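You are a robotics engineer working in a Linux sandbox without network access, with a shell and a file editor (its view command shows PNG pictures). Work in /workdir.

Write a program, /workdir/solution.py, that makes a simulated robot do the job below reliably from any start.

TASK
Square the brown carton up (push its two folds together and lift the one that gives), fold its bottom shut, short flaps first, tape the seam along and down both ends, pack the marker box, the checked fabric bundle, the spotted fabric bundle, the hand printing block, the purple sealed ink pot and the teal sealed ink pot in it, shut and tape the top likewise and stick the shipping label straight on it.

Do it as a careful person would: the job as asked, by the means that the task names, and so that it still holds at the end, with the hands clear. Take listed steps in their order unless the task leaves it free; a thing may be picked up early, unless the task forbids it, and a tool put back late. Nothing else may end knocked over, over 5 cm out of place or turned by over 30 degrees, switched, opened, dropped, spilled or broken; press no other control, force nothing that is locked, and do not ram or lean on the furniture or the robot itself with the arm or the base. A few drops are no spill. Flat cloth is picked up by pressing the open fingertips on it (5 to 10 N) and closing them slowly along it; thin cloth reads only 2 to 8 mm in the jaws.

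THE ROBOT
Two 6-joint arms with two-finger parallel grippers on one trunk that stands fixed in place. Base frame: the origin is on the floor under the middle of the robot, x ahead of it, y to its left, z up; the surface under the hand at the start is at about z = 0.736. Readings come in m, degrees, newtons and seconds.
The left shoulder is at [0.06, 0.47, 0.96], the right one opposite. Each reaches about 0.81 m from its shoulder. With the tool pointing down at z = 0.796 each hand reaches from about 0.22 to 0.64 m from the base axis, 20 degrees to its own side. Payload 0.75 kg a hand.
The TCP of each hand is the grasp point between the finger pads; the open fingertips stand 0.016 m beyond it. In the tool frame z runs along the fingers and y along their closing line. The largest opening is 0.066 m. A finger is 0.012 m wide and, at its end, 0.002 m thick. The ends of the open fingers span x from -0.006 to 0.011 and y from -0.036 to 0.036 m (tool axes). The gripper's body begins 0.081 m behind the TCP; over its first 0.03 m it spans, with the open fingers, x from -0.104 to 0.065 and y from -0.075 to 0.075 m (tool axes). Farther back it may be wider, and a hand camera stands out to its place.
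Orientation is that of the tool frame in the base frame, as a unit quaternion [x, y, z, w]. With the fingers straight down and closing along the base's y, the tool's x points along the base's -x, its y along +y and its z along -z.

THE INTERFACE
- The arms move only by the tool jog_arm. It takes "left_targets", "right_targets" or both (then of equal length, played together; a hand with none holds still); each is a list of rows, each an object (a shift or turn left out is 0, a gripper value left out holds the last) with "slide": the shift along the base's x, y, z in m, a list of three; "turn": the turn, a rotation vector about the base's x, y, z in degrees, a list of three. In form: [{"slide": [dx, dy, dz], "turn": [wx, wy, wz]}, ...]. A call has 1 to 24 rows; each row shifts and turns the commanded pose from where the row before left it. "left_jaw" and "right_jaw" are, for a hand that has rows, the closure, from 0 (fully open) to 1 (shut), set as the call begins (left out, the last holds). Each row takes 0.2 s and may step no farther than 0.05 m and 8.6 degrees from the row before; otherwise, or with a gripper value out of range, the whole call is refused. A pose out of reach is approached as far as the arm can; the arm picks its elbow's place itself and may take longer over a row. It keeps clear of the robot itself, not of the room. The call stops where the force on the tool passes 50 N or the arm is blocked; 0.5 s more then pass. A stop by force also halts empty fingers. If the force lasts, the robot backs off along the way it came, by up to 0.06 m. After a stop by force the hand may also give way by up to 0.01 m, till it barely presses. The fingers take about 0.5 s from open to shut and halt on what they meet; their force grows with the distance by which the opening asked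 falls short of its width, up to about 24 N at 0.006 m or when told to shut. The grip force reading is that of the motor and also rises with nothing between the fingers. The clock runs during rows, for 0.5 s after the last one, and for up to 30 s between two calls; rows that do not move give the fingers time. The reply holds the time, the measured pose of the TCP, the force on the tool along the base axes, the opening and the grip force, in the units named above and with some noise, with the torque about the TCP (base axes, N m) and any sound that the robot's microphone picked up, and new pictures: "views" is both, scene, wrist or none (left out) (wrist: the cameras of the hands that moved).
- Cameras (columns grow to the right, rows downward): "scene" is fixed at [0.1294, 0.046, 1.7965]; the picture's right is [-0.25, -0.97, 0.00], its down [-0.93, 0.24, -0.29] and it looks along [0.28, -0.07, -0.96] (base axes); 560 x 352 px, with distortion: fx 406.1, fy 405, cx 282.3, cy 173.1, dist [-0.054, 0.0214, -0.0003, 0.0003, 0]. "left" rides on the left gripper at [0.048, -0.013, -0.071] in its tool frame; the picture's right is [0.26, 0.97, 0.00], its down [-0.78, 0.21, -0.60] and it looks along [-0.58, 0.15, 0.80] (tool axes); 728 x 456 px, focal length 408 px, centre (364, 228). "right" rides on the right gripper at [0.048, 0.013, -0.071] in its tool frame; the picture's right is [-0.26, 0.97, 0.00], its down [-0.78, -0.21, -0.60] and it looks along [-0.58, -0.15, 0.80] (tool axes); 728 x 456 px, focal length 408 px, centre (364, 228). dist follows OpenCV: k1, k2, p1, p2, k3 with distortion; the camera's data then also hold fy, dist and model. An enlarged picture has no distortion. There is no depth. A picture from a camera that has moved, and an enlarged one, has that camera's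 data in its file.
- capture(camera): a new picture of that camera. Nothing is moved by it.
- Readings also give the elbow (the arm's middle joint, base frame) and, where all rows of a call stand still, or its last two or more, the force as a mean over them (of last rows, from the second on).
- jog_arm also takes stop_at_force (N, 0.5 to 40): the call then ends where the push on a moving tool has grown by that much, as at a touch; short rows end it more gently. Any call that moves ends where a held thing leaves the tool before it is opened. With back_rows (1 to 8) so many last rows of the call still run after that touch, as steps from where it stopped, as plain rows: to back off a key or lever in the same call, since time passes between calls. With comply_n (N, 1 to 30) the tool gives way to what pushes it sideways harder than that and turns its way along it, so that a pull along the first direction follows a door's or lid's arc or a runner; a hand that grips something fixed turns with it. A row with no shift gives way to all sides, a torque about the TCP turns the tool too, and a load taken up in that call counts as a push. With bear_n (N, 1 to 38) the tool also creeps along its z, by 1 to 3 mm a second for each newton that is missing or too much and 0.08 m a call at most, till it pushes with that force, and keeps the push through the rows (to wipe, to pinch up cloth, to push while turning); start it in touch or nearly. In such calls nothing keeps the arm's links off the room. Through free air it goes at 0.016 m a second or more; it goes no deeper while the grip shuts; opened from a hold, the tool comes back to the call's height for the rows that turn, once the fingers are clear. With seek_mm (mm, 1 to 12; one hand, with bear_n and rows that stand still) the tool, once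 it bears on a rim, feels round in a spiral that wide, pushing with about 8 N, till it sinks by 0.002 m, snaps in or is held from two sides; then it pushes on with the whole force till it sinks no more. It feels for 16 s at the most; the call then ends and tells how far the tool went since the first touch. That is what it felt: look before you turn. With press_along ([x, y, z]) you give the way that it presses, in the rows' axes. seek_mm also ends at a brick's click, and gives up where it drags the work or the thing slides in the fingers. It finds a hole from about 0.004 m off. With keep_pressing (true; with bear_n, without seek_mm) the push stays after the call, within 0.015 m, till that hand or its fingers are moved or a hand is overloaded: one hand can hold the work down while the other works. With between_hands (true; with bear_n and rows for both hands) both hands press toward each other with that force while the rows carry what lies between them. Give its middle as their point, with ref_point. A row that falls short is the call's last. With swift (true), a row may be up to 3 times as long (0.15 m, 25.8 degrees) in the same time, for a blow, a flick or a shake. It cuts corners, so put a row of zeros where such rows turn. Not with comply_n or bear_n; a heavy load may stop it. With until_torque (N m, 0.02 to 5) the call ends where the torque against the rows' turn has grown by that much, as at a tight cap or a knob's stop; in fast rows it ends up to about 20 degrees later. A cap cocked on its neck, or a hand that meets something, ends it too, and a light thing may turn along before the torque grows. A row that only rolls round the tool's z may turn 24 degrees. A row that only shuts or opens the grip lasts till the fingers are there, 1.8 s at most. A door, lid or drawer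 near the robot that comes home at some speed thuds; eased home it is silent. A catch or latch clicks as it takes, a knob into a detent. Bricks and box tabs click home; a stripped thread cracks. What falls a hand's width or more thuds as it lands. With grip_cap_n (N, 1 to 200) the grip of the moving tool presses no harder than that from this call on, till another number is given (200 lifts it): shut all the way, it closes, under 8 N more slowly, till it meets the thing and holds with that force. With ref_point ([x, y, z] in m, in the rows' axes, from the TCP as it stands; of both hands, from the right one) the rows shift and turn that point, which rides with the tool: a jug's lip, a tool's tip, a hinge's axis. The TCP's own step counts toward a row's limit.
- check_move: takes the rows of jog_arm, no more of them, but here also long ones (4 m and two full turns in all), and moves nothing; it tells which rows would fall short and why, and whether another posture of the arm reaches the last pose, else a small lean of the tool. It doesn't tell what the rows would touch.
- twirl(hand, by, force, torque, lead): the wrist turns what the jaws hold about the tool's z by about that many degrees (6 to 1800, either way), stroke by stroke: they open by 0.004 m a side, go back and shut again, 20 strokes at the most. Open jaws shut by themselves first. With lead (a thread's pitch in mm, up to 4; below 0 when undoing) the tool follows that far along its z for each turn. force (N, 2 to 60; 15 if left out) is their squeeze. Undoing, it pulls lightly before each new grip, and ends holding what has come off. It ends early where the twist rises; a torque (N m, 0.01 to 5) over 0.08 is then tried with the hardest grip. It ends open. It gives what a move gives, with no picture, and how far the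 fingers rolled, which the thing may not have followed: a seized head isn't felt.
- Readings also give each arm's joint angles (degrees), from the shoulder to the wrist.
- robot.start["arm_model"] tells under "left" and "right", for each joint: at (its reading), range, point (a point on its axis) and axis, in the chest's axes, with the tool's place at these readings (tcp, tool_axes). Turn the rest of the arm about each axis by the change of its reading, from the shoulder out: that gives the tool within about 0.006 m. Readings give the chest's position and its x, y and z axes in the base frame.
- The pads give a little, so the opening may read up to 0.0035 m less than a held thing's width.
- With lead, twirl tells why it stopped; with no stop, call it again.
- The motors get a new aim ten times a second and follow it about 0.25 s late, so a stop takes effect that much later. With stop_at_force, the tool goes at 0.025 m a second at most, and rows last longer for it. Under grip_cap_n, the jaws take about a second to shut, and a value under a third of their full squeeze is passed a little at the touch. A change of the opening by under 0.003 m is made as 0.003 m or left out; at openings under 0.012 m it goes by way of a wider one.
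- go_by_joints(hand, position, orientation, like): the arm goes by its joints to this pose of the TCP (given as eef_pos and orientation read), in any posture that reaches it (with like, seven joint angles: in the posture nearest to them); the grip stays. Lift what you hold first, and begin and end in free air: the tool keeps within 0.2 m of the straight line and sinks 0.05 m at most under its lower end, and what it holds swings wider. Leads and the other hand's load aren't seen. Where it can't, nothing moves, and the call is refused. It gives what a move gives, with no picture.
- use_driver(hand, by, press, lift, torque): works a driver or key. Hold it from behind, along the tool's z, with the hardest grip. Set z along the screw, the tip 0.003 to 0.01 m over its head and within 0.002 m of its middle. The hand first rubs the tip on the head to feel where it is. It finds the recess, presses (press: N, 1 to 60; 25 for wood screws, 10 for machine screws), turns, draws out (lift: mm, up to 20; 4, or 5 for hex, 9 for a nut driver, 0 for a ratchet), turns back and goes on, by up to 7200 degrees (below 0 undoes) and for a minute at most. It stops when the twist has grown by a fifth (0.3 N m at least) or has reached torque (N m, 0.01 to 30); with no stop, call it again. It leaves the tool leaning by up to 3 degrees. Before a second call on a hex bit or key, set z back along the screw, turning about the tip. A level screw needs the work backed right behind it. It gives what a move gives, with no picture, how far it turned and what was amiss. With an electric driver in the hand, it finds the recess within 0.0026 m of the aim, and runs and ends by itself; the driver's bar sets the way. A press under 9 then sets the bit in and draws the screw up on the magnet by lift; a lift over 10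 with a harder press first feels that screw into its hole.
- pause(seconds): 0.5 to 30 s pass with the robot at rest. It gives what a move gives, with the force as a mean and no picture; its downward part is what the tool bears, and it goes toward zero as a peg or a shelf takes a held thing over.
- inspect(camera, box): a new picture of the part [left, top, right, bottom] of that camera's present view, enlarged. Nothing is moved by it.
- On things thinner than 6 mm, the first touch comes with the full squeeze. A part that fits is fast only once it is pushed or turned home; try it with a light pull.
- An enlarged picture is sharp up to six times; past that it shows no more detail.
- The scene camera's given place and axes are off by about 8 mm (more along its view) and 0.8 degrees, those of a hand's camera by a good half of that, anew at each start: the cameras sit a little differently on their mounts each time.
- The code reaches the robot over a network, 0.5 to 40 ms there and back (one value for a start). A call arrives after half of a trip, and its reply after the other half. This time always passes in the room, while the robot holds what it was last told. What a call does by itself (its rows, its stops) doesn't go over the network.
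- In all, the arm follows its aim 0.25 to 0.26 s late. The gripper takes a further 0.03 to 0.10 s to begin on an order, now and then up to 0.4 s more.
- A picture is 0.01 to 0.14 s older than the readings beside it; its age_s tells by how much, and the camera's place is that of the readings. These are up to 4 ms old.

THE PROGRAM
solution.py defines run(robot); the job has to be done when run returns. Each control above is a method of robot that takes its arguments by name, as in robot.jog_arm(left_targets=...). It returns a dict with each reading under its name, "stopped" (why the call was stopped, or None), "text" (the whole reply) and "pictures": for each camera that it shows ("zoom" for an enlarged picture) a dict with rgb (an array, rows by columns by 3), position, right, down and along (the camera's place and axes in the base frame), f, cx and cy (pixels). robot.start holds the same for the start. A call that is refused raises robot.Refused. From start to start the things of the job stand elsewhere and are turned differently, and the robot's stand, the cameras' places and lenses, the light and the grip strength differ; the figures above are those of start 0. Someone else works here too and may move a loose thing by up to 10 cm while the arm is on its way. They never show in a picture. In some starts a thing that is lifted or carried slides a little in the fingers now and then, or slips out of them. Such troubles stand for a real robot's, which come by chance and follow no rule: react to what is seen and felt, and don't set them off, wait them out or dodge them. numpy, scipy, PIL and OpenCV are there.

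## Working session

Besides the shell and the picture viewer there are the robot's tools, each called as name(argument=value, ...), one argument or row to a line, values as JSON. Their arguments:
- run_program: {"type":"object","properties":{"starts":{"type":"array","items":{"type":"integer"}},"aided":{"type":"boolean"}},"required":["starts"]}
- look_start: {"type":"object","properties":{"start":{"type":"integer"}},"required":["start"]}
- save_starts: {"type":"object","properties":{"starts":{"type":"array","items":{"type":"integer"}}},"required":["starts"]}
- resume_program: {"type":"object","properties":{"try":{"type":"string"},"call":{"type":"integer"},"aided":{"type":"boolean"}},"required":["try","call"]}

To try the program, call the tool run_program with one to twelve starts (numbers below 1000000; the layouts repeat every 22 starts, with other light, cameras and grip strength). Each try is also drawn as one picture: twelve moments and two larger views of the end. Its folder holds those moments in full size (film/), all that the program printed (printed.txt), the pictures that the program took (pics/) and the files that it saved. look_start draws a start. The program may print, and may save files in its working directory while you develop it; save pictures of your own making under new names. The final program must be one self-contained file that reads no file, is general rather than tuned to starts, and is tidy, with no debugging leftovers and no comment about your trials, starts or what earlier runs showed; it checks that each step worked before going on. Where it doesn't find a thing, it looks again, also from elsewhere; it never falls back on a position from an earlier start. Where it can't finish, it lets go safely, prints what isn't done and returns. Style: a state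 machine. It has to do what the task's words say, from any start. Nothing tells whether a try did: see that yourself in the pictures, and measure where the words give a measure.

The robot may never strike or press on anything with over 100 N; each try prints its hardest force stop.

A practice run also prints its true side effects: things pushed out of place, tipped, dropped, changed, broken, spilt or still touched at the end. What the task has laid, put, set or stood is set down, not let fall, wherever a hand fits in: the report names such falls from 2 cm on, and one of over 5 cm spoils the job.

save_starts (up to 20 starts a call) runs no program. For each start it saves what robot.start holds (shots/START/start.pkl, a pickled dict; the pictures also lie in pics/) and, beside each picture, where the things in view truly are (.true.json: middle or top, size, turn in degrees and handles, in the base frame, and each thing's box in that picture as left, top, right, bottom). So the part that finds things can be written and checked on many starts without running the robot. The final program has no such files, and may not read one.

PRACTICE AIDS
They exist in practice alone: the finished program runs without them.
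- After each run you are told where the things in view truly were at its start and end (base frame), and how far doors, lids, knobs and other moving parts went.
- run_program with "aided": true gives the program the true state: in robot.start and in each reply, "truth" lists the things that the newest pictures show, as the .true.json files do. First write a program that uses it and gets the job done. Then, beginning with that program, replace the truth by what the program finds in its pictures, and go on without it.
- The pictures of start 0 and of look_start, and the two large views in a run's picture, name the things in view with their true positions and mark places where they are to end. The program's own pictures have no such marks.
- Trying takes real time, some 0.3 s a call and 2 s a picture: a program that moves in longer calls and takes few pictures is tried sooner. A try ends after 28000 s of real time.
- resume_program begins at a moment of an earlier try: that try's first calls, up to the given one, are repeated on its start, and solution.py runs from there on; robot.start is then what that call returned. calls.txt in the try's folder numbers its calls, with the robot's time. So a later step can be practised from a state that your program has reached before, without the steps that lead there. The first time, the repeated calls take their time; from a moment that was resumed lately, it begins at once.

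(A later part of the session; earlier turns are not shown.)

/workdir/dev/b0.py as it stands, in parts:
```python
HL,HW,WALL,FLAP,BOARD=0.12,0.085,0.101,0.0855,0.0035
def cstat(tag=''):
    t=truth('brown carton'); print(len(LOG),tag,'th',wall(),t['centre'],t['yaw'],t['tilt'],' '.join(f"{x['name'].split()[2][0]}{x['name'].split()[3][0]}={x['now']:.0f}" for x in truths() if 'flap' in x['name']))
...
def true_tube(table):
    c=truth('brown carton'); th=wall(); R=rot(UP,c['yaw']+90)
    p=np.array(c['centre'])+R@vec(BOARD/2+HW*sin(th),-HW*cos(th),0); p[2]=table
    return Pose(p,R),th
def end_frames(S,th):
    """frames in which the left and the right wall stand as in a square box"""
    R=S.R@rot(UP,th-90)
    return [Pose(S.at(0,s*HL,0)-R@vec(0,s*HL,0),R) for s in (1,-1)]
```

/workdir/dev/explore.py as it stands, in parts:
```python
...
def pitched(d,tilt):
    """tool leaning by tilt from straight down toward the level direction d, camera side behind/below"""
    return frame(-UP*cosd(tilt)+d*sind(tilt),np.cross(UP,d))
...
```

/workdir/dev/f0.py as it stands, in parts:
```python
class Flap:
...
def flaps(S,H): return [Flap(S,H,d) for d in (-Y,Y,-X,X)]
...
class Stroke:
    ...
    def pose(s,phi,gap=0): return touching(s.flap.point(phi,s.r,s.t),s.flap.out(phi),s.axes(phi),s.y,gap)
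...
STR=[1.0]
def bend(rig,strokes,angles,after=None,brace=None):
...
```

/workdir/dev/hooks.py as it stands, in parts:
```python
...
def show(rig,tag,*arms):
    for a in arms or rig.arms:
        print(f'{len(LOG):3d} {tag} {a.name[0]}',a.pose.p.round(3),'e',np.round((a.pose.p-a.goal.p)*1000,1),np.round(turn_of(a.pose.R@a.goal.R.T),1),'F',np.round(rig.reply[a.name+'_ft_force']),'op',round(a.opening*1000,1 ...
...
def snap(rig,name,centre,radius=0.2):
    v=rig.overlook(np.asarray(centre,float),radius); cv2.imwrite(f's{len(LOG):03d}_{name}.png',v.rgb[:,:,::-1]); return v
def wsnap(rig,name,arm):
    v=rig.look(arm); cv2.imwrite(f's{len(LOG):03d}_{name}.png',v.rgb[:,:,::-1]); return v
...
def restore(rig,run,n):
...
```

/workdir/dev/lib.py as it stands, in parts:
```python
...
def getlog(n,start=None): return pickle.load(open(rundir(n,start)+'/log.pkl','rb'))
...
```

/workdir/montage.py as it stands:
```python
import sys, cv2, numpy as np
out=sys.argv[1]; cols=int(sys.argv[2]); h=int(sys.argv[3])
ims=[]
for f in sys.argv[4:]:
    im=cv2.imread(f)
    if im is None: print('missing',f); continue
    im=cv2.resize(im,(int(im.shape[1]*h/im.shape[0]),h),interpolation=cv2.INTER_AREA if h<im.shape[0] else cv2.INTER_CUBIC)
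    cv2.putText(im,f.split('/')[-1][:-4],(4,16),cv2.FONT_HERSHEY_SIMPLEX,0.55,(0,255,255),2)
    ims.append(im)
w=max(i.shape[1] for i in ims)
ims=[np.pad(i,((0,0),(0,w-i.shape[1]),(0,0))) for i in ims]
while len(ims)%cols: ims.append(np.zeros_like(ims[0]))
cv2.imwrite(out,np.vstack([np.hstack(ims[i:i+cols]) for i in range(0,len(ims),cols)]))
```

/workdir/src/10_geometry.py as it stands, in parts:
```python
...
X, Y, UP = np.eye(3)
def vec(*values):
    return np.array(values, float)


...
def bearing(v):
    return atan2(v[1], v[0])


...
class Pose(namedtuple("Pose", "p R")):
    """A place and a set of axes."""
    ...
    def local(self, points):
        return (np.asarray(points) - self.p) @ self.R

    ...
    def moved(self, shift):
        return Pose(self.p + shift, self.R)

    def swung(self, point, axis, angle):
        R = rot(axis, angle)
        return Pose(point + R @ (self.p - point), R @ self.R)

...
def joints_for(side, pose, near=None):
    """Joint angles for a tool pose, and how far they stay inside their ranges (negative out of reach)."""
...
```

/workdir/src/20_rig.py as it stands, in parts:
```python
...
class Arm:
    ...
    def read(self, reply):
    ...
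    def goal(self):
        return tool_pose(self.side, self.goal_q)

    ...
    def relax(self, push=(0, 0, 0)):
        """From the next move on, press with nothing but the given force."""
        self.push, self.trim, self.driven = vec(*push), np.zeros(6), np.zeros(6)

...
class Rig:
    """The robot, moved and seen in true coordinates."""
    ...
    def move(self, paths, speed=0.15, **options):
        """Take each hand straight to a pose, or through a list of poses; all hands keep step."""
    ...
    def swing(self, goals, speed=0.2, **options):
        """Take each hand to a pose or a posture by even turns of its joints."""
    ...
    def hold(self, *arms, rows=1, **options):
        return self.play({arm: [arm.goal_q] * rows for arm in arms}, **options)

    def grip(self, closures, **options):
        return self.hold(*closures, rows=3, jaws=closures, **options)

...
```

```bash
cd /workdir; cat src/20_rig.py
```

```text
# ----------------------------------------------------------------- cameras

class View:
    """A picture and the pose of its camera, whose axes are right, down and along."""

    def __init__(self, picture, pose):
        self.rgb, self.pose = picture["rgb"], pose
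        self.f = vec(picture["f"], picture.get("fy") or picture["f"])
        self.centre = vec(picture["cx"], picture["cy"]) - 0.5
        self.dist = picture.get("dist")

    def project(self, points):
        d = self.pose.local(points)
        xy = d[..., :2] / np.maximum(d[..., 2:], 1e-3)
        if self.dist is not None:
            r2 = (xy ** 2).sum(-1, keepdims=True)
            xy = xy * (1 + r2 * (self.dist[0] + r2 * self.dist[1]))
        return self.centre + self.f * xy

    def rays(self, pixels):
        xy = (np.asarray(pixels, float) - self.centre) / self.f
        if self.dist is not None:
            r2 = (xy ** 2).sum(-1, keepdims=True)
            xy = xy / (1 + r2 * (self.dist[0] + r2 * self.dist[1]))
        return np.concatenate([xy, np.ones_like(xy[..., :1])], -1) @ self.pose.R.T

    def at_height(self, pixels, z):
        rays = self.rays(pixels)
        return self.pose.p + rays * ((z - self.pose.p[2]) / rays[..., 2:])

    def shows(self, pixels, border=2):
        rows, columns = self.rgb.shape[:2]
        return ((pixels >= border) & (pixels <= vec(columns, rows) - 1 - border)).all(-1)


def stated_pose(picture):
    u, _, vt = np.linalg.svd(np.column_stack([picture["right"], picture["down"], picture["along"]]))
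    return Pose(np.array(picture["position"], float), u @ vt)


def scene_camera(stated, error):
    return Pose(stated.p + error[:3], turned(error[3:]) @ stated.R)


def hand_camera(side, q, stated, error):
    """Where a hand's camera truly is; `error` holds the joints' zero errors and the shift and turn of its mount."""
    on_tool = tool_pose(side, q).inverse().then(stated)
    return tool_pose(side, q + error[:6]).then(Pose(on_tool.p + error[6:9], turned(error[9:]) @ on_tool.R))


# -------------------------------------------------------------------- arms

class Arm:
    """One arm: its readings, corrected to true poses, and what it has been told."""

    SAG = vec(0, 0.22, -0.17, 0, 0, 0), vec(0, 0.146, 0.162, 0.69, 0.16, 0.66)
    FRICTION = vec(0.1, 0.2, 0.16, 0.1, 0.2, 0.19), vec(0, 0.083, 0.079, 0.2, 0.064, 0)
    STIFFNESS = vec(73, 220, 260, 57, 100, 9.5)

    def __init__(self, name, side):
        self.name, self.side = name, side
        self.error = np.zeros(12)
        self.push_point = vec(0, 0, 0.016)
        self.reading = self.read_q = self.opening = None
        self.aim = self.goal_q = self.push = self.trim = self.strain = self.driven = None

    def read(self, reply):
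        name = self.name
        self.reading = Pose(np.array(reply[name + "_eef_pos"], float),
                            Rotation.from_quat(reply[name + "_orientation"]).as_matrix())
        coarse = np.delete(reply[name + "_joint angles"], 2)
        fine = joints_for(self.side, self.reading, coarse)[0]
        self.read_q = fine if abs(coarse[4]) > 8 else np.r_[fine[:3], coarse[3:]]
        self.opening = reply[name + "_opening"]

    @property
    def q(self):
        return self.read_q + self.error[:6]

    @property
    def pose(self):
        return tool_pose(self.side, self.q)

    @property
    def goal(self):
        return tool_pose(self.side, self.goal_q)

    def rest(self):
        """Take note that the robot now aims at the pose where the arm stands."""
        self.aim, self.goal_q = self.reading, self.q
        self.strain = np.zeros(6)
        self.relax()

    def relax(self, push=(0, 0, 0)):
        """From the next move on, press with nothing but the given force."""
        self.push, self.trim, self.driven = vec(*push), np.zeros(6), np.zeros(6)

    def correct(self, gain=0.85):
        """Trim the aim by what the joints now miss their goal."""
        miss = self.goal_q - self.q
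        wanting = np.abs(miss) > vec(0.06, 0.08, 0.08, 0.25, 0.2, 0.4)
        self.trim = np.clip(self.trim + gain * miss * wanting, -3, 3)
        self.driven = np.where(wanting, np.sign(miss), self.driven)

    def levers(self, q):
        tool, axes, points = linkage(self.side, q)
        return np.cross(axes, tool.at(*self.push_point) - points)

    def lag(self):
        return self.goal.at(*self.push_point) - self.pose.at(*self.push_point)

    def give(self, direction):
        """How far the hand yields along a direction for each newton."""
        return float(((self.levers(self.goal_q) @ direction) ** 2 / self.STIFFNESS).sum())

    def aims(self, track):
        """The poses to command so that the joints follow a track in spite of sag, friction and the push wanted."""
        torques = self.levers(track[-1]) @ self.push
        strains = np.linspace(self.strain, self.trim + np.degrees(torques / self.STIFFNESS), len(track) + 1)
        aims = []
        for q, strain in zip(track, strains[1:]):
            self.driven = np.clip(self.driven + (q - self.goal_q) / 0.1, -1, 1)
            self.goal_q, self.strain = q, strain
            load = weight_torques(self.side, q)
            lead = (self.FRICTION[0] + self.FRICTION[1] * np.abs(load)) * self.driven - self.SAG[0] - self.SAG[1] * load
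            aims.append(tool_pose(self.side, q - self.error[:6] + lead + strain))
        return aims

    def row_to(self, aim):
        row = {"slide": (aim.p - self.aim.p).tolist(), "turn": turn_of(aim.R @ self.aim.R.T).tolist()}
        self.aim = aim
        return row


def steps_between(a, b, slide, turn):
    return math.ceil(max(norm(b.p - a.p) / slide, norm(turn_of(b.R @ a.R.T)) / turn, 1e-9))


def subdivided(paths, slide, turn):
    """Paths of equal length, given from their starts, in steps that are small enough and keep time."""
    steps = {arm: [] for arm in paths}
    for leg in range(1, len(next(iter(paths.values())))):
        count = max(steps_between(path[leg - 1], path[leg], slide, turn) for path in paths.values())
        for arm, path in paths.items():
            steps[arm] += [path[leg - 1].toward(path[leg], step / count) for step in range(1, count + 1)]
    return steps


class Rig:
    """The robot, moved and seen in true coordinates."""

    ROW_TIME, MAX_ROWS, MAX_SLIDE, MAX_TURN = 0.2, 24, 0.049, 8.5

    def __init__(self, robot):
        self.robot = robot
        self.left, self.right = self.arms = Arm("left", 1), Arm("right", -1)
        self.scene_error = np.zeros(6)
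        self.scene_picture = robot.start["pictures"]["scene"]
        self.reply = None
        self.note(robot.start)
        for arm in self.arms:
            arm.rest()

    def note(self, reply):
        if "left_eef_pos" in reply:
            self.reply = reply
            for arm in self.arms:
                arm.read(reply)

    def call(self, control, **arguments):
        reply = getattr(self.robot, control)(**arguments)
        self.note(reply)
        return reply

    def go_by_joints(self, arm, q):
        """Go to a posture through free air; afterwards the robot's aim is known exactly."""
        arm.aim = arm.aims([q])[0]
        if self.call("go_by_joints", hand=arm.name, position=arm.aim.p.tolist(), like=np.insert(q, 2, 0).tolist(),
                     orientation=Rotation.from_matrix(arm.aim.R).as_quat().tolist())["stopped"]:
            arm.rest()
            raise Trouble(f"the {arm.name} hand met something")

    def cross(self, arm, track, **options):
        """Play a joint track in free air; where the wrist passes through straight, only going by joints works."""
        bend = np.array([q[4] - arm.error[4] for q in track])
        before = np.flatnonzero(bend * np.sign(bend[-1]) < -10)
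        if len(before):
            after = np.flatnonzero(bend * np.sign(bend[-1]) > 10)[0]
            self.play({arm: track[:before[-1] + 1]}, **options)
            self.go_by_joints(arm, track[after])
            track = track[after:]
        return self.play({arm: track}, **options)

    def play(self, tracks, jaws=None, **options):
        """Play joint tracks of equal length, a row for each entry. Returns why the robot stopped, or None."""
        options.update({arm.name + "_jaw": closure for arm, closure in (jaws or {}).items()})
        aims = subdivided({arm: [arm.aim] + arm.aims(track) for arm, track in tracks.items()},
                          self.MAX_SLIDE, self.MAX_TURN)
        length = len(next(iter(aims.values())))
        for part in np.array_split(np.arange(length), math.ceil(length / self.MAX_ROWS)):
            rows = {arm.name + "_targets": [arm.row_to(aims[arm][i]) for i in part] for arm in tracks}
            stopped = self.call("jog_arm", **rows, **options)["stopped"]
            if stopped:
                for arm in tracks:
                    arm.rest()
                return stopped
        return None

    def pace(self, speed):
        """The shift and the turn of a row at a speed."""
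        return speed * self.ROW_TIME, float(np.clip(speed * self.ROW_TIME * 230, 2, 7))

    def move(self, paths, speed=0.15, **options):
        """Take each hand straight to a pose, or through a list of poses; all hands keep step."""
        paths = {arm: [arm.goal] + ([path] if isinstance(path, Pose) else list(path)) for arm, path in paths.items()}
        tracks = {arm: [arm.goal_q] for arm in paths}
        for arm, poses in subdivided(paths, *self.pace(speed)).items():
            for pose in poses:
                q, margin = joints_for(arm.side, pose, tracks[arm][-1])
                if margin < 0:
                    raise Trouble(f"the {arm.name} hand cannot reach {np.round(pose.p, 2)}")
                tracks[arm].append(q)
        return self.play({arm: track[1:] for arm, track in tracks.items()}, **options)

    def swing(self, goals, speed=0.2, **options):
        """Take each hand to a pose or a posture by even turns of its joints."""
        ends, rows = {}, 1
        for arm, goal in goals.items():
            ends[arm], margin = joints_for(arm.side, goal) if isinstance(goal, Pose) else (goal, 0)
            if margin < 0:
                raise Trouble(f"the {arm.name} hand cannot reach {np.round(goal.p, 2)}")
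            way = {arm: [tool_pose(arm.side, q) for q in np.linspace(arm.goal_q, ends[arm], 3)]}
            rows = max(rows, len(subdivided(way, *self.pace(speed))[arm]),
                       math.ceil(np.abs(ends[arm] - arm.goal_q).max() / 8))
        return self.play({arm: np.linspace(arm.goal_q, end, rows + 1)[1:] for arm, end in ends.items()}, **options)

    def hold(self, *arms, rows=1, **options):
        return self.play({arm: [arm.goal_q] * rows for arm in arms}, **options)

    def grip(self, closures, **options):
        return self.hold(*closures, rows=3, jaws=closures, **options)

    def settle(self, *arms, within=0.0012, tries=3):
        """Trim the aim of hands that stand in free air until they are where they were sent."""
        for _ in range(tries):
            off = [arm for arm in arms if norm(arm.pose.p - arm.goal.p) > within]
            if not off:
                return
            for arm in off:
                arm.correct()
            self.hold(*off)

    def view_of(self, picture, arm=None):
        stated = stated_pose(picture)
        if arm is None:
            return View(picture, scene_camera(stated, self.scene_error))
        return View(picture, hand_camera(arm.side, arm.read_q, stated, arm.error))

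    def look(self, arm):
        return self.view_of(self.call("capture", camera=arm.name)["pictures"][arm.name], arm)

    def enlarge(self, centre, radius):
        """The scene camera's picture of what lies within a radius of a point, as the robot gives it."""
        whole = self.view_of(self.scene_picture)
        size = vec(*whole.rgb.shape[1::-1])
        half = np.minimum(whole.f[0] * radius / norm(centre - whole.pose.p) * size / size[1], size / 2)
        middle = np.clip(whole.project(centre), half, size - half)
        box = [int(round(v)) for v in (*(middle - half), *(middle + half))]
        return self.call("inspect", camera="scene", box=box)["pictures"]["zoom"]

    def overlook(self, centre, radius):
        return self.view_of(self.enlarge(centre, radius))
```

```bash
cd /workdir; cat dev/hooks.py dev/mk.sh dev/b0.py dev/f0.py dev/f1.py
```

```text
import pickle, os, time
np.set_printoptions(precision=4,suppress=True,linewidth=200)
_call=Rig.call
LOG=[]
def _logged(self,control,**kw):
    r=_call(self,control,**kw)
    LOG.append(dict(n=len(LOG)+1,name=control,kw=kw,goal={a.name:a.goal_q for a in self.arms},aim={a.name:tuple(a.aim) for a in self.arms},err={a.name:a.error for a in self.arms},scene_err=self.scene_error,more={a.name:(a.trim.copy(),a.driven.copy(),a.push.copy()) for a in self.arms},strain={a.name:a.strain for a in self.arms},pp={a.name:a.push_point for a in self.arms},q={a.name:a.read_q for a in self.arms},
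        r={k:v for k,v in r.items() if k!='pictures'},pics={k:{a:b for a,b in v.items() if a!='rgb'} for k,v in (r.get('pictures') or {}).items()}))
    if r.get('stopped'): print(len(LOG),'STOPPED',r['stopped'][:150])
    t=r.get('text','')
    for line in t.split('\n'):
        if 'sound' in line or 'heard' in line or 'short' in line: print(len(LOG),'NOTE',line[:150])
    return r
Rig.call=_logged
def savelog(): pickle.dump(LOG,open('log.pkl','wb'))
def show(rig,tag,*arms):
    for a in arms or rig.arms:
        print(f'{len(LOG):3d} {tag} {a.name[0]}',a.pose.p.round(3),'e',np.round((a.pose.p-a.goal.p)*1000,1),np.round(turn_of(a.pose.R@a.goal.R.T),1),'F',np.round(rig.reply[a.name+'_ft_force']),'op',round(a.opening*1000,1))
def truths():
    for e in LOG[::-1]:
        if e['r'].get('truth'): return e['r']['truth']
    return START['truth']
def truth(name):
    for e in LOG[::-1]+[dict(r=START)]:
        for t in e['r'].get('truth') or []:
            if t['name']==name: return t
def brief(*keys):
    o=[]
    for t in truths():
        if any(k in t['name'] for k in keys):
            n=t['name'].replace('brown carton','c').replace('bottom','b').replace('top','t').replace(' flap','')
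            if 'now' in t: o.append(f"{n}={t['now']:.0f}")
            elif 'centre' in t: o.append(f"{n} {t.get('centre')} y{t.get('yaw')} t{t.get('tilt')}")
    print('     ',len(LOG),'; '.join(o))
def snap(rig,name,centre,radius=0.2):
    v=rig.overlook(np.asarray(centre,float),radius); cv2.imwrite(f's{len(LOG):03d}_{name}.png',v.rgb[:,:,::-1]); return v
def wsnap(rig,name,arm):
    v=rig.look(arm); cv2.imwrite(f's{len(LOG):03d}_{name}.png',v.rgb[:,:,::-1]); return v
def load_cal(rig,start):
    e=pickle.load(open(f'/workdir/cal/{start}.pkl','rb'))
    rig.left.error,rig.right.error,rig.scene_error=e[:12],e[12:24],e[24:]
    for a in rig.arms: a.rest()
def restore(rig,run,n):
    import glob
    log=pickle.load(open(glob.glob(f'/workdir/runs/{run:03d}_*/log.pkl')[0],'rb'))
    extra=LOG[:]; LOG[:]=log[:n]+extra
    e=[x for x in log[:n] if 'aim' in x][-1]
    for a in rig.arms:
        a.error=e['err'][a.name]; a.aim=Pose(*e['aim'][a.name]); a.goal_q=e['goal'][a.name]
        if 'more' in e: a.trim,a.driven,a.push=e['more'][a.name]
        if 'strain' in e: a.strain=e['strain'][a.name]
        if 'pp' in e: a.push_point=e['pp'][a.name]
    rig.scene_error=e['scene_err']
def run(robot):
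    global START
    START=robot.start
    if 'scene' not in (robot.start.get('pictures') or {}) or 'left_eef_pos' not in robot.start:
        r=robot.pause(seconds=0.5); LOG.append(dict(n=1,name='pause',r={},pics={}))
        r['pictures']=robot.capture(camera='scene')['pictures']; LOG.append(dict(n=1,name='capture',r={},pics={}))
        robot.start.update(r)
    try: main(robot)
    finally: savelog()
#!/bin/bash
cd /workdir/dev; cat ../src/*.py hooks.py "$@" > ../solution.py

HL,HW,WALL,FLAP,BOARD=0.12,0.085,0.101,0.0855,0.0035
def cstat(tag=''):
    t=truth('brown carton'); print(len(LOG),tag,'th',wall(),t['centre'],t['yaw'],t['tilt'],' '.join(f"{x['name'].split()[2][0]}{x['name'].split()[3][0]}={x['now']:.0f}" for x in truths() if 'flap' in x['name']))
def pinch_local(bend,gamma=30,depth=0.04,y=-0.04):
    P=tip_at(vec(HW+BOARD/2,y,WALL+2*FLAP-depth),frame(vec(0,sin(gamma),-cos(gamma)),X),x=0.0025)
    return P.swung(vec(HW,0,WALL+FLAP),Y,-bend)
def corners(th):
    w=vec(-sin(th),cos(th),0)*2*HW
    c=np.array([vec(HW,HL,0),vec(HW,-HL,0),vec(HW,-HL,0)+w,vec(HW,HL,0)+w])
    return np.vstack([c,c+UP*(WALL+2*FLAP)])
def stand_track(q0,S0,S1,th,table,n=36):
    c=corners(th); m=c.mean(0); out=[]
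    q1=joints_for(-1,S1.moved(UP*0.012).then(pinch_local(8)))[0]
    for s in np.linspace(0,1,n+1)[1:]:
        q=q0+(q1-q0)*s; G=pinch_local(np.interp(s,[0,0.3,1],[-18,10,8])).inverse()
        want=S0.at(*m)*(1-s)+S1.at(*m)*s; low=table+np.interp(s,[0,0.2,0.5,1],[0.003,0.003,0.02,0.012])
        def miss(a):
            S=tool_pose(-1,np.r_[a,q[3:]]).then(G)
            return np.r_[(S.at(*m)-want)[:2],S.points(c)[:,2].min()-low]
        if s<=1/n: off=None
        sol=optimize.least_squares(miss,q[:3]).x-q[:3]
        out.append(np.r_[q[:3]+sol,q[3:]])
    return out
def on_flap(S,hinge,inward,phi,r,tilt,direction=None,y=0.0,gap=0.0):
    """tool pose with fingertips on the outer face of a flap at angle phi, r from its hinge"""
    along=UP*cos(phi)+inward*sin(phi); out=UP*sin(phi)-inward*cos(phi)
    A=pitched(inward if direction is None else direction,tilt)
    reach=abs(A[:,0]@out)*0.006
    return S.then(tip_at(hinge+along*r+out*(BOARD+reach+gap),A,x=0.0025,y=y))
def fork(S,hinge,inward,phi,r,A,gap=0.0,opening=0.066):
    """tool (axes A in the box frame, closing line along inward) whose outer fingertip lies on the flap"""
    along=UP*cos(phi)+inward*sin(phi); out=UP*sin(phi)-inward*cos(phi)
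    reach=abs(A[:,0]@out)*0.006+abs(A[:,1]@out)*0.0012
    return S.then(tip_at(hinge+along*r+out*(BOARD+reach+gap),A,x=0.0025,y=-np.sign(A[:,1]@inward)*(opening/2+0.0012)))
def true_tube(table):
    c=truth('brown carton'); th=wall(); R=rot(UP,c['yaw']+90)
    p=np.array(c['centre'])+R@vec(BOARD/2+HW*sin(th),-HW*cos(th),0); p[2]=table
    return Pose(p,R),th
def end_frames(S,th):
    """frames in which the left and the right wall stand as in a square box"""
    R=S.R@rot(UP,th-90)
    return [Pose(S.at(0,s*HL,0)-R@vec(0,s*HL,0),R) for s in (1,-1)]

class Flap:
    def __init__(s,S,H,inward):
        s.inward=S.R@inward; short=abs(inward[1])>0.5
        s.hinge=S.at(0,0,H-BOARD*short)-s.inward*(HL if short else HW); s.across=S.R@(X if short else Y); s.size=1 if short else 1.45
        s.axis=np.cross(UP,s.inward)
    def out(s,phi): return UP*sin(phi)-s.inward*cos(phi)
    def point(s,phi,r,t): return s.hinge+s.across*t+r*(UP*cos(phi)+s.inward*sin(phi))+BOARD*s.out(phi)
def flaps(S,H): return [Flap(S,H,d) for d in (-Y,Y,-X,X)]
def touching(point,out,A,y=0.0,gap=0.0):
    return tip_at(point+out*(0.006*abs(A[:,0]@out)+0.0012*abs(A[:,1]@out)+gap),A,x=0.0025,y=y)
class Stroke:
    def __init__(s,arm,flap,r,t,axes,y=0.0):
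        s.arm,s.flap,s.r,s.t,s.axes,s.y=arm,flap,r,t,axes,y
    def pose(s,phi,gap=0): return touching(s.flap.point(phi,s.r,s.t),s.flap.out(phi),s.axes(phi),s.y,gap)
    def force(s,phi): return np.interp(phi,[0,5,22,55,75,90],[0,0.15,0.27,0.33,0.33,0.27])*s.flap.size/s.r
    def push(s,phi): return -s.force(phi)*s.flap.out(phi)
STR=[1.0]
def bend(rig,strokes,angles,after=None,brace=None):
    for phi in angles:
        for s in strokes: s.arm.push_point=vec(0.0025,s.y,0.016); s.arm.push=s.push(phi)*STR[0]
        ways={s.arm:-s.flap.out(phi) for s in strokes}; goals={s.arm:s.pose(phi) for s in strokes}
        if brace:
            brace.push=-level(s.arm.push); brace.push_point=brace.goal.local(s.flap.point(phi,s.r,s.t)); goals[brace]=brace.goal; ways[brace]=level(s.flap.out(phi))
        rig.move(goals,speed=0.04)
        lack=sum(a.lag()@n for a,n in ways.items())/(0.001+sum(a.give(n) for a,n in ways.items()))
        print(len(LOG),round(phi),'%.2f'%STR[0],*[np.round(-a.lag()@rot(UP,13)*1000) for a in ways])
        STR[0]=np.clip(STR[0]+0.6*lack/s.force(max(phi,20)),0.5,1.7)
        if after: after(phi)

def main(robot):
    rig=Rig(robot); restore(rig,46,93); L,R=rig.arms; table=0.736; H=WALL+FLAP
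    S=Pose(vec(0.385,-0.11,table),rot(UP,13)); STR[0]=1.3; S=S.moved(S.R@vec(0.008,0,0))
    def see(tag,name=None):
        snap(rig,name or str(tag),S.p+UP*0.2,0.2); cstat(tag); T=true_tube(table)[0]; print('    box',np.round(S.local(T.p)*1000)[:2],round(bearing(T.R[:,0])-bearing(S.R[:,0])))
    lf,rf,bf,ff=flaps(S,H)
    sl=Stroke(L,lf,0.057,0.034,lambda p:rot(lf.out(p),10)@pitched(lf.inward,46))
    bend(rig,[sl],(56,70,84),None,R); see('first')
    R.relax(); L.relax(); rig.move({L:[sl.pose(60),sl.pose(30),sl.pose(10)],R:[R.goal]*3},speed=0.06); rig.settle(R); see('off')
    S,th=true_tube(table); lf,rf,bf,ff=flaps(S,H); lf=Flap(end_frames(S,th)[0],H,-Y); rf=Flap(end_frames(S,th)[1],H,Y)
    sl=Stroke(L,lf,0.052,HW+BOARD/2-0.026,lambda p:pitched(-S.R@Y,52),y=-0.026)
    rig.move({L:[L.goal.moved(S.R@Y*0.03),sl.pose(0,0.015)]},jaws={L:0.24}); rig.move({L:[sl.pose(15),sl.pose(35)]},speed=0.06)
    k=STR[0]; STR[0]=0.7; bend(rig,[sl],(55,72,88),None,R); STR[0]=k
    R.relax(); L.relax(-UP*3); rig.hold(L,R); see('again')
    rig.grip({L:1}); show(rig,'pinch',L); see('pinch')
    rig.grip({R:0.3}); rig.move({R:[R.goal.moved(S.R@vec(0,-0.035,0.06)),R.goal.moved(S.R@vec(-0.03,-0.1,0.07))]},speed=0.08)
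    sr=Stroke(R,rf,0.068,0.025,lambda p:pitched(S.R@Y,55))
    P=sr.pose(0,0.02); rig.swing({R:P.moved(UP*0.05)},jaws={R:1}); rig.move({R:[P,sr.pose(0,0.003)]},speed=0.08)
    bend(rig,[sr],(15,30,45),None,L); see('second')
    bend(rig,[sr],(60,75,89),None,L); L.relax(); rig.hold(L); see('both'); P=L.goal
    for a in (42,):
        rig.move({L:[P.swung(bf.hinge,bf.axis,b) for b in (a/2,a)]},speed=0.04); see(a); show(rig,'lev',L)
    wsnap(rig,'r',R)
```

```bash
cd /workdir/dev; cat gun.py g2.py g3.py sq.py sheet.sh lib.py
```

```text
def gun_lying(centre,yaw):
    R=rot(UP,yaw); return Pose(np.asarray(centre,float)+R@vec(0.1415,-0.0505,0),R)
def gun_upright(roller,travel,lean=0):
    a=-UP*cos(lean)-travel*sin(lean); b=-travel*cos(lean)+UP*sin(lean)
    return Pose(np.asarray(roller,float),np.column_stack([a,b,np.cross(a,b)]))
def gun_grasp(G,tilt=25,a=-0.172):
    return tip_at(G.at(a,0.034,-0.023),pitched(G.R[:,0],tilt),x=0.0025)
def aim_camera(arm,target,dist,direction,tilt,roll=0):
    R=pitched(direction,tilt)@rot(UP,roll)
    cam=vec(0.048,-0.013*arm.side,-0.071); along=vec(-0.58,0.15*arm.side,0.80); down=vec(-0.78,0.21*arm.side,-0.6)
    d=unit(along-0.24*down)
    return Pose(target-R@(cam+d*dist),R)

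def main(robot):
    rig=Rig(robot); load_cal(rig,0); L,R=rig.arms
    for a in rig.arms: rig.go_by_joints(a,PARKED)
    G=gun_lying((0.459,-0.341,0.765),4)
    T=gun_grasp(G,12,-0.178); H=T.inverse().then(G)
    rig.swing({R:T.moved(UP*0.1)},jaws={R:0.35}); rig.move({R:T.moved(UP*0.04)}); rig.settle(R); rig.move({R:T},speed=0.05)
    rig.grip({R:1}); show(rig,'grip',R); wsnap(rig,'grip',R)
    rig.move({R:T.moved(UP*0.05)},speed=0.05); show(rig,'lift',R); wsnap(rig,'lift',R); brief('gun')
    rig.move({R:T.moved(UP*0.3)},speed=0.1); wsnap(rig,'lift',R); snap(rig,'up',R.pose.p); brief('gun')
    U=gun_upright(vec(0.43,-0.15,0.83),Y).then(H.inverse())
    q,m=joints_for(-1,U); print(q,m)
    rig.swing({R:q},speed=0.1); rig.settle(R); show(rig,'upright',R); wsnap(rig,'upright',R); snap(rig,'upr',R.pose.p); brief('gun')
    for k,(h,t) in enumerate(((-110,70),(-70,50))):
        P=aim_camera(L,vec(0.43,-0.15,0.87),0.4,heading(h),t); print(P.p,joints_for(1,P))
        rig.swing({L:P}); wsnap(rig,'left',L); brief('gun')

def main(robot):
    rig=Rig(robot); restore(rig,15,33); L,R=rig.arms
    G=gun_lying((0.459,-0.341,0.765),4)
    T=gun_grasp(G,12,-0.178); H=T.inverse().then(G.swung(T.p,G.R[:,1],4)); R.push_point=H.p
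    def tool(y,z,lean=0,x=0.43): return gun_upright(vec(x,y,z),Y,lean).then(H.inverse())
    def press(f):
        for k in np.linspace(-R.push[2],f,3)[1:]: R.push=-UP*k; rig.hold(R)
    for lean,f,y0,y1,x in ((0,6,-0.1,-0.18,0.43),(40,6,-0.2,-0.14,0.43),(-15,6,-0.16,-0.10,0.43),(15,6,-0.16,-0.10,0.52)):
        rig.move({R:tool(y0,0.775,lean,x)},speed=0.08)
        rig.move({R:tool(y0,0.756,lean,x)},speed=0.02)
        press(f); show(rig,'press',R); rig.call('pause',seconds=2)
        rig.move({R:tool(y1,0.756,lean,x)},speed=0.04); show(rig,'drag',R); wsnap(rig,'drag',L); brief('gun')
        press(0)
        rig.move({R:tool(y1,0.80,lean,x)},speed=0.04); wsnap(rig,'lift',L); brief('gun')

def wall():
    w=[x['now'] if 'back' not in x['name'] else 180-x['now'] for x in truths() if x['name'].endswith('wall')]; return w[0] if w else -1
def straddle(K,u,th,gap=0,lift=0):
    be=atan2(0.17*sin(th),0.24+0.17*cos(th)); al=th-be
    h=np.interp(th,[2,20],[0,1]); b2=be*h; a2=th-b2
    out=[]
    for inw,corner,up,lo in ((-u,K+0.24*(u*cos(b2)+UP*sin(b2)),a2,b2),(u,K+0.17*(-u*cos(a2)+UP*sin(a2)),b2,a2)):
        de=np.interp(th,[2,45,90],[12,14,25]); t=up+de
        s1=np.interp(th,[22,45],[0,1])*0.066*sin(de)/sin(th)
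        off=np.interp(th,[22,45],[0,0.0035])
        tip=corner+(inw*cos(lo)-UP*sin(lo))*s1+(-inw*sin(lo)-UP*cos(lo))*off-inw*gap+UP*(lift+np.interp(th,[2,20],[0.0012 if inw[1]>0 else -0.0012,0]))
        if s1>0: tip=tip-inw*off*(1/sin(th/2)-0)*0
        sg=np.sign(inw[1])
        out.append(tip_at(tip,frame(inw*sin(t)-UP*cos(t),(inw*cos(t)+UP*sin(t))*sg),x=0.0025,y=-0.033*sg))
    return out
#!/bin/bash
# sheet.sh cols height [run] [glob]
cd /workdir; d=${3:-$(ls -dt runs/* | head -1)}; rm -f tmp/m.png; python3 montage.py tmp/m.png ${1:-3} ${2:-330} $d/${4:-s*}.png 2>/dev/null
import glob as _g
exec(''.join(open(f).read() for f in sorted(_g.glob('/workdir/src/*.py'))))
import json,pickle,glob,os,sys,time
np.set_printoptions(precision=4,suppress=True,linewidth=200)
def rundir(n,start=None): return glob.glob(f'/workdir/runs/{int(n):03d}_start{"*" if start is None else start}')[0]
def getlog(n,start=None): return pickle.load(open(rundir(n,start)+'/log.pkl','rb'))
def out(im,name='m'): cv2.imwrite(f'/workdir/tmp/{name}.png',np.ascontiguousarray(im[:,:,::-1]))
def loadpic(f):
    f=f[:-4] if f.endswith('.png') else f
    p=json.load(open(f+'.json'))
    p={k:(np.array(v) if isinstance(v,list) else v) for k,v in p.items()}
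    p['rgb']=cv2.imread(f+'.png')[:,:,::-1].copy()
    return p
def tile(ims,cols):
    h=max(i.shape[0] for i in ims);w=max(i.shape[1] for i in ims)
    ims=[np.pad(i,((0,h-i.shape[0]),(0,w-i.shape[1]),(0,0))) for i in ims]
    while len(ims)%cols: ims.append(np.zeros_like(ims[0]))
    return np.vstack([np.hstack(ims[i:i+cols]) for i in range(0,len(ims),cols)])
```

```bash
cd /workdir/dev; cat > f2.py <<'EOF'

def main(robot):
    rig=Rig(robot); restore(rig,47,104); L,R=rig.arms; table=0.736; H=WALL+FLAP
    STR[0]=1.25
    snap(rig,'start',vec(0.39,-0.1,0.93),0.2)
    S,th=true_tube(table); lf,rf,bf,ff=flaps(S,H); lf=Flap(end_frames(S,th)[0],H,-Y); rf=Flap(end_frames(S,th)[1],H,Y)
    print(S.p,bearing(S.R[:,0]),th)
    def see(tag,name=None):
        snap(rig,name or str(tag),S.p+UP*0.2,0.2); cstat(tag); T=true_tube(table)[0]; print('    box',np.round(S.local(T.p)*1000)[:2],round(bearing(T.R[:,0])-bearing(S.R[:,0])))
    sl=Stroke(L,lf,0.052,-(HW+BOARD/2-0.026),lambda p:pitched(-S.R@Y,50),y=0.026)
    P=sl.pose(0,0.015)
    rig.move({L:[L.goal.moved(S.R@Y*0.03),P.moved(S.R@Y*0.03),P]},jaws={L:0.24}); print(L.q); rig.move({L:[sl.pose(15),sl.pose(35)]},speed=0.06)
    k=STR[0]; STR[0]=0.7; bend(rig,[sl],(55,72,88),None,R); STR[0]=k
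    R.relax(); L.relax(-UP*3); rig.hold(L,R); see('again'); print(L.q)
    rig.grip({L:1}); show(rig,'pinch',L); see('pinch')
    rig.grip({R:0.3}); rig.move({R:[R.goal.moved(S.R@vec(0,-0.035,0.06)),R.goal.moved(S.R@vec(-0.03,-0.1,0.07))]},speed=0.08)
    sr=Stroke(R,rf,0.068,0.01,lambda p:pitched(S.R@Y,55))
    P=sr.pose(0,0.02); rig.swing({R:P.moved(UP*0.05)},jaws={R:1}); rig.move({R:[P,sr.pose(0,0.003)]},speed=0.08)
    bend(rig,[sr],(15,30,45),None,L); see('second')
    bend(rig,[sr],(60,75,89),None,L); L.relax(); rig.hold(L); see('both'); P=L.goal
    for a in (42,):
        rig.move({L:[P.swung(ff.hinge,ff.axis,b) for b in (a/2,a)]},speed=0.04); see(a); show(rig,'lev',L)
    wsnap(rig,'r',R); wsnap(rig,'l',L)
EOF
./mk.sh sq.py b0.py f0.py f2.py
```

```text
(no output)
```

resume_program(
  try="047_start0",
  call=104,
  aided=true,
)

```text
start 0: the program ran to its end; ended at 175 s after 30 calls; force stops 0; side effects: kit carton is still touched; kit carton right bottom is still touched; kit carton front bottom is still touched; kit carton left bottom is still touched; kit carton back bottom is still touched; picture: runs/048_start0/film.png
truly, at the start (base frame, m): brown carton middle [0.433, 0.046, 0.738], turned -90.0 degrees; marker box middle [0.609, 0.271, 0.746], turned -94.0 degrees; brown carton inside top [0.388, 0.047, 0.824], turned -90.0 degrees; checked fabric bundle middle [0.354, 0.337, 0.752], turned -85.0 degrees; spotted fabric bundle middle [0.499, 0.336, 0.752], turned -85.0 degrees; hand printing block middle [0.509, 0.236, 0.757], turned -82.0 degrees; sealed ink pot middle [0.329, 0.237, 0.756], turned -70.0 degrees; sealed ink pot middle [0.419, 0.237, 0.756], turned -70.0 degrees; shipping label middle [0.425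, -0.494, 0.811], turned -90.0 degrees; brown carton back bottom flap middle [0.338, -0.123, 0.747], turned to 0.0 degrees (shut 90.0, open 0.0); brown carton front bottom flap middle [0.339, 0.047, 0.738], turned to 0.0 degrees (shut 90.0, open 0.0); brown carton left bottom flap middle [0.343, 0.082, 0.744], turned to 0.0 degrees (shut 90.0, open 0.0); brown carton back wall middle [0.432, -0.123, 0.747], turned to 178.0 degrees (shut 90.0, open 0.0); tissue paper pack middle [0.555, 0.531, 0.751], turned -88.0 degrees; brown carton left wall middle [0.433, 0.082, 0.744], turned to 2.0 degrees (shut 90.0, open 0.0); brown carton back top flap middle [0.526, -0.124, 0.747], turned to 0.0 degrees (shut 90.0, open 0.0)
truly, at the end (base frame, m): brown carton middle [0.299, -0.135, 0.875], turned -79.0 degrees; marker box middle [0.609, 0.271, 0.746], turned -94.0 degrees; brown carton inside top [0.385, -0.117, 0.918], turned -79.0 degrees; checked fabric bundle middle [0.354, 0.337, 0.752], turned -85.0 degrees; spotted fabric bundle middle [0.499, 0.336, 0.752], turned -85.0 degrees; hand printing block middle [0.509, 0.236, 0.757], turned -82.0 degrees; sealed ink pot middle [0.329, 0.237, 0.756], turned -70.0 degrees; sealed ink pot middle [0.419, 0.237, 0.756], turned -70.0 degrees; shipping label middle [0.425, -0.494, 0.811], turned -90.0 degrees; brown carton right bottom flap middle [0.398, -0.192, 0.921], turned to 89.2 degrees (shut 90.0, open 0.0); brown carton left bottom flap middle [0.37, -0.037, 0.921], turned to 88.7 degrees (shut 90.0, open 0.0); brown carton front bottom flap middle [0.323, -0.13, 0.962], turned to 31.6 degrees (shut 90.0, open 0.0); brown carton back bottom flap middle [0.471, -0.093, 0.966], turned to -2.2 degrees (shut 90.0,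 open 0.0); brown carton right wall middle [0.408, -0.234, 0.874], turned to 92.1 degrees (shut 90.0, open 0.0); brown carton back wall middle [0.468, -0.094, 0.872], turned to 87.8 degrees (shut 90.0, open 0.0); brown carton left wall middle [0.359, 0.005, 0.873], turned to 92.2 degrees (shut 90.0, open 0.0)
truly, parts that move: brown carton back bottom flap turns from 90 (shut) to 0 (open) degrees: 0 at the start, -2.2 to 1.5 on the way, -2.2 at the end; brown carton front bottom flap turns from 90 (shut) to 0 (open) degrees: 0 at the start, -1 to 31.6 on the way, 31.6 at the end; brown carton left bottom flap turns from 90 (shut) to 0 (open) degrees: 0 at the start, 0 to 94.9 on the way, 88.7 at the end; brown carton back wall turns from 90 (shut) to 0 (open) degrees: 178 at the start, 87.8 to 178 on the way, 87.8 at the end; brown carton left wall turns from 90 (shut) to 0 (open) degrees: 2 at the start, 2 to 92.2 on the way, 92.2 at the end; brown carton back top flap turns from 90 (shut) to 0 (open) degrees: 0 at the start, -0.2 to 0 on the way, -0.2 at the end; brown carton right bottom flap turns from 90 (shut) to 0 (open) degrees: -0.6 at the start, -0.6 to 89.2 on the way, 89.2 at the end; brown carton right wall turns from 90 (shut) to 0 (open) degrees: 90.5 at the start, 89.4 to 92.2 on the way, 92.1 at the end
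[ 0.3943 -0.1086  0.736 ] 14.0 89.6
[ 59.636    5.0969 113.3415  45.476   18.0287 -54.5025]
110 55 0.70 [ 1.  1. -6.] [2. 4. 1.]
111 72 0.53 [ 2.  1. -4.] [3. 3. 2.]
112 88 0.50 [ 1. -0. -0.] [3. 2. 1.]
114 again th 90.6 [0.312, -0.132, 0.873] -77.0 90 bb=1 fb=-0 lb=90 rb=-1
    box [ 1. -3.] -1
[ 62.5016  20.7399  99.3821  44.9189  14.9127 -53.1085]
115 pinch l [ 0.291 -0.053  0.941] e [ 0.2 -0.6 -0.1] [-0.2  0.1 -0.1] F [ 2. -3.  2.] op 2.7
116 pinch th 91.3 [0.312, -0.132, 0.872] -77.0 90 bb=1 fb=-0 lb=83 rb=-1
    box [ 1. -2.] -1
122 15 1.25 [-1. -1.  0.] [-1. -1.  0.]
123 30 1.25 [ 0. -0. -1.] [-1. -2.  2.]
124 45 1.19 [-1. -0. -2.] [-1. -2.  2.]
125 second th 92.2 [0.315, -0.131, 0.873] -75.0 90 rb=44 fb=-1 lb=83 bb=-1
    box [4. 2.] 1
126 60 1.11 [-1. -0. -4.] [-1. -2.  2.]
127 75 0.94 [-1. -2. -2.] [ 1. -1.  1.]
128 89 0.84 [ 3. -2.  5.] [ 2. -0.  1.]
130 both th 92.2 [0.316, -0.13, 0.872] -75.0 90 rb=83 fb=-1 lb=83 bb=-1
    box [5. 3.] 1
132 42 th 92.1 [0.299, -0.135, 0.875] -79.0 91 rb=89 lb=89 fb=32 bb=-2
    box [-12.  -4.] -3
132 lev l [ 0.291 -0.054  0.941] e [-12.   -4.3   3. ] [-0.8 -4.1 -3.9] F [-12.  13.   7.] op 4.3
```

```bash
cd /workdir/dev; ./sheet.sh 3 330 runs/048_start0 's1[1-3]*'; ls ../runs/048_start0/
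```

```text
calls.txt
film
film.png
log.pkl
pics
printed.txt
s107_start.png
s114_again.png
s116_pinch.png
s125_second.png
s130_both.png
s132_42.png
s133_r.png
s134_l.png
solution.py
```

View /workdir/tmp/m.png

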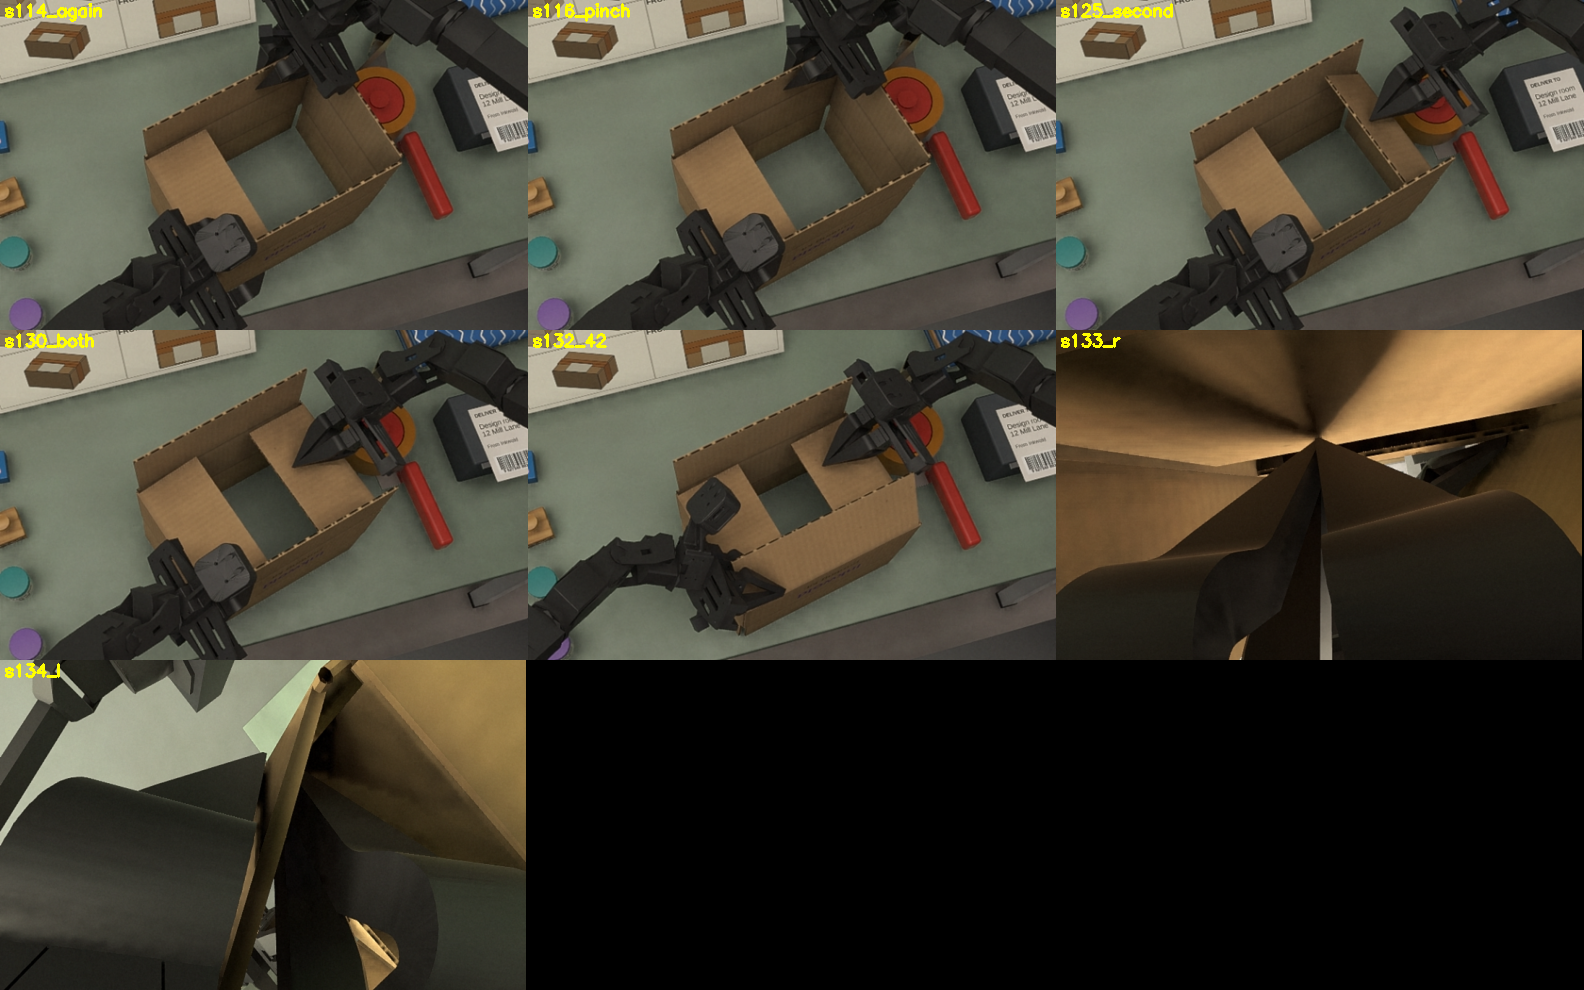

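```bash
cd /workdir/dev; cat > t.py <<'EOF'
exec(open('lib.py').read())
log=getlog(48)
for e in log[126:132]:
    if e['name']!='jog_arm': continue
    for a,s in (('left',1),('right',-1)):
        q=e['q'][a]+e['err'][a][:6]
        qa=joints_for(s,Pose(*e['aim'][a]),e['q'][a])[0]
        print(e['n'],a,'goal',e['goal'][a].round(1),'miss',(q-e['goal'][a]).round(2),'aim-read',(qa-e['q'][a]).round(2))
    print(e['r']['text'][:200] if e['r']['stopped'] else '')
EOF
python3 t.py; cat forces.py
```

```text
127 left goal [ 62.6  20.6  99.5  44.1  14.7 -51.8] miss [-0.21  0.12 -0.11  1.11 -0.   -1.59] aim-read [ 0.4  -1.29 -0.34 -1.07 -0.06  1.14]
127 right goal [  19.2   21.    98.8   60.5   69.6 -112.7] miss [-0.14 -0.07  0.27 -0.55 -0.26  0.36] aim-read [ 0.63  0.18  0.07  0.51 -0.06 -0.55]

128 left goal [ 62.6  20.6  99.5  44.1  14.7 -51.8] miss [-0.17  0.12 -0.04  0.62 -0.16 -1.  ] aim-read [ 0.18 -1.28 -0.34 -0.56  0.11  0.97]
128 right goal [  19.7   22.6   99.6   61.5   68.  -114.7] miss [-0.36 -0.56 -0.06  0.32 -0.21  0.02] aim-read [ 0.47  0.54  0.35 -0.33 -0.11 -0.21]

129 left goal [ 62.6  20.6  99.5  44.1  14.7 -51.8] miss [-0.11  0.11 -0.09 -0.27 -0.18 -0.06] aim-read [ 0.11 -1.27 -0.29  0.34  0.13  0.06]
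129 right goal [  19.7   22.6   99.6   61.5   68.  -114.7] miss [-0.34 -0.49  0.03  0.58 -0.32 -0.07] aim-read [ 0.46  0.47  0.26 -0.59 -0.   -0.12]

131 left goal [ 50.4  29.5  92.5  79.1  47.  -58.8] miss [ 1.22 -0.37 -0.25 -1.13  0.37 -3.71] aim-read [-1.32 -0.09 -0.52  1.55 -0.14  3.87]
131 right goal [  19.7   22.6   99.6   61.5   68.  -114.7] miss [-0.84 -0.02  0.29  0.35 -0.78 -2.03] aim-read [ 0.96  0.01 -0.   -0.35  0.46  1.84]

exec(open('/workdir/dev/lib.py').read())
def ext(e,name):
    side=1 if name=='left' else -1
    q=e['q'][name]; qa=joints_for(side,Pose(*e['aim'][name]),q)[0]; qt=q+e['err'][name][:6]
    load=weight_torques(side,qt); d=qa-q+Arm.SAG[0]+Arm.SAG[1]*load
    fr=Arm.FRICTION[0]+Arm.FRICTION[1]*abs(load)
    tool,axes,points=linkage(side,qt); J=np.cross(axes,tool.at(*e.get('pp',{}).get(name,(0,0,0.016)))-points)
    d=d-fr*e['more'][name][1]
    w=1/(np.radians(fr+0.05)*Arm.STIFFNESS)
    F=np.linalg.lstsq(J*w[:,None],np.radians(d)*Arm.STIFFNESS*w,rcond=None)[0]
    return d,fr,F,J
if __name__=='__main__':
    log=getlog(sys.argv[1]); R=rot(UP,float(sys.argv[4]))
    for e in log[int(sys.argv[2])-1:int(sys.argv[3])]:
        if e['name']!='jog_arm': continue
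        s=str(e['n'])
        for n in('left','right'):
            d,fr,F,J=ext(e,n); s+=f" | {np.round(d,2)} F{np.round(R.T@F,1)}"
        print(s)
    for n in('left','right'):
        d,fr,F,J=ext(e,n); print(n,fr.round(2),'deg/N',np.round(np.degrees(J@R/Arm.STIFFNESS[:,None]).T,2).tolist())
```

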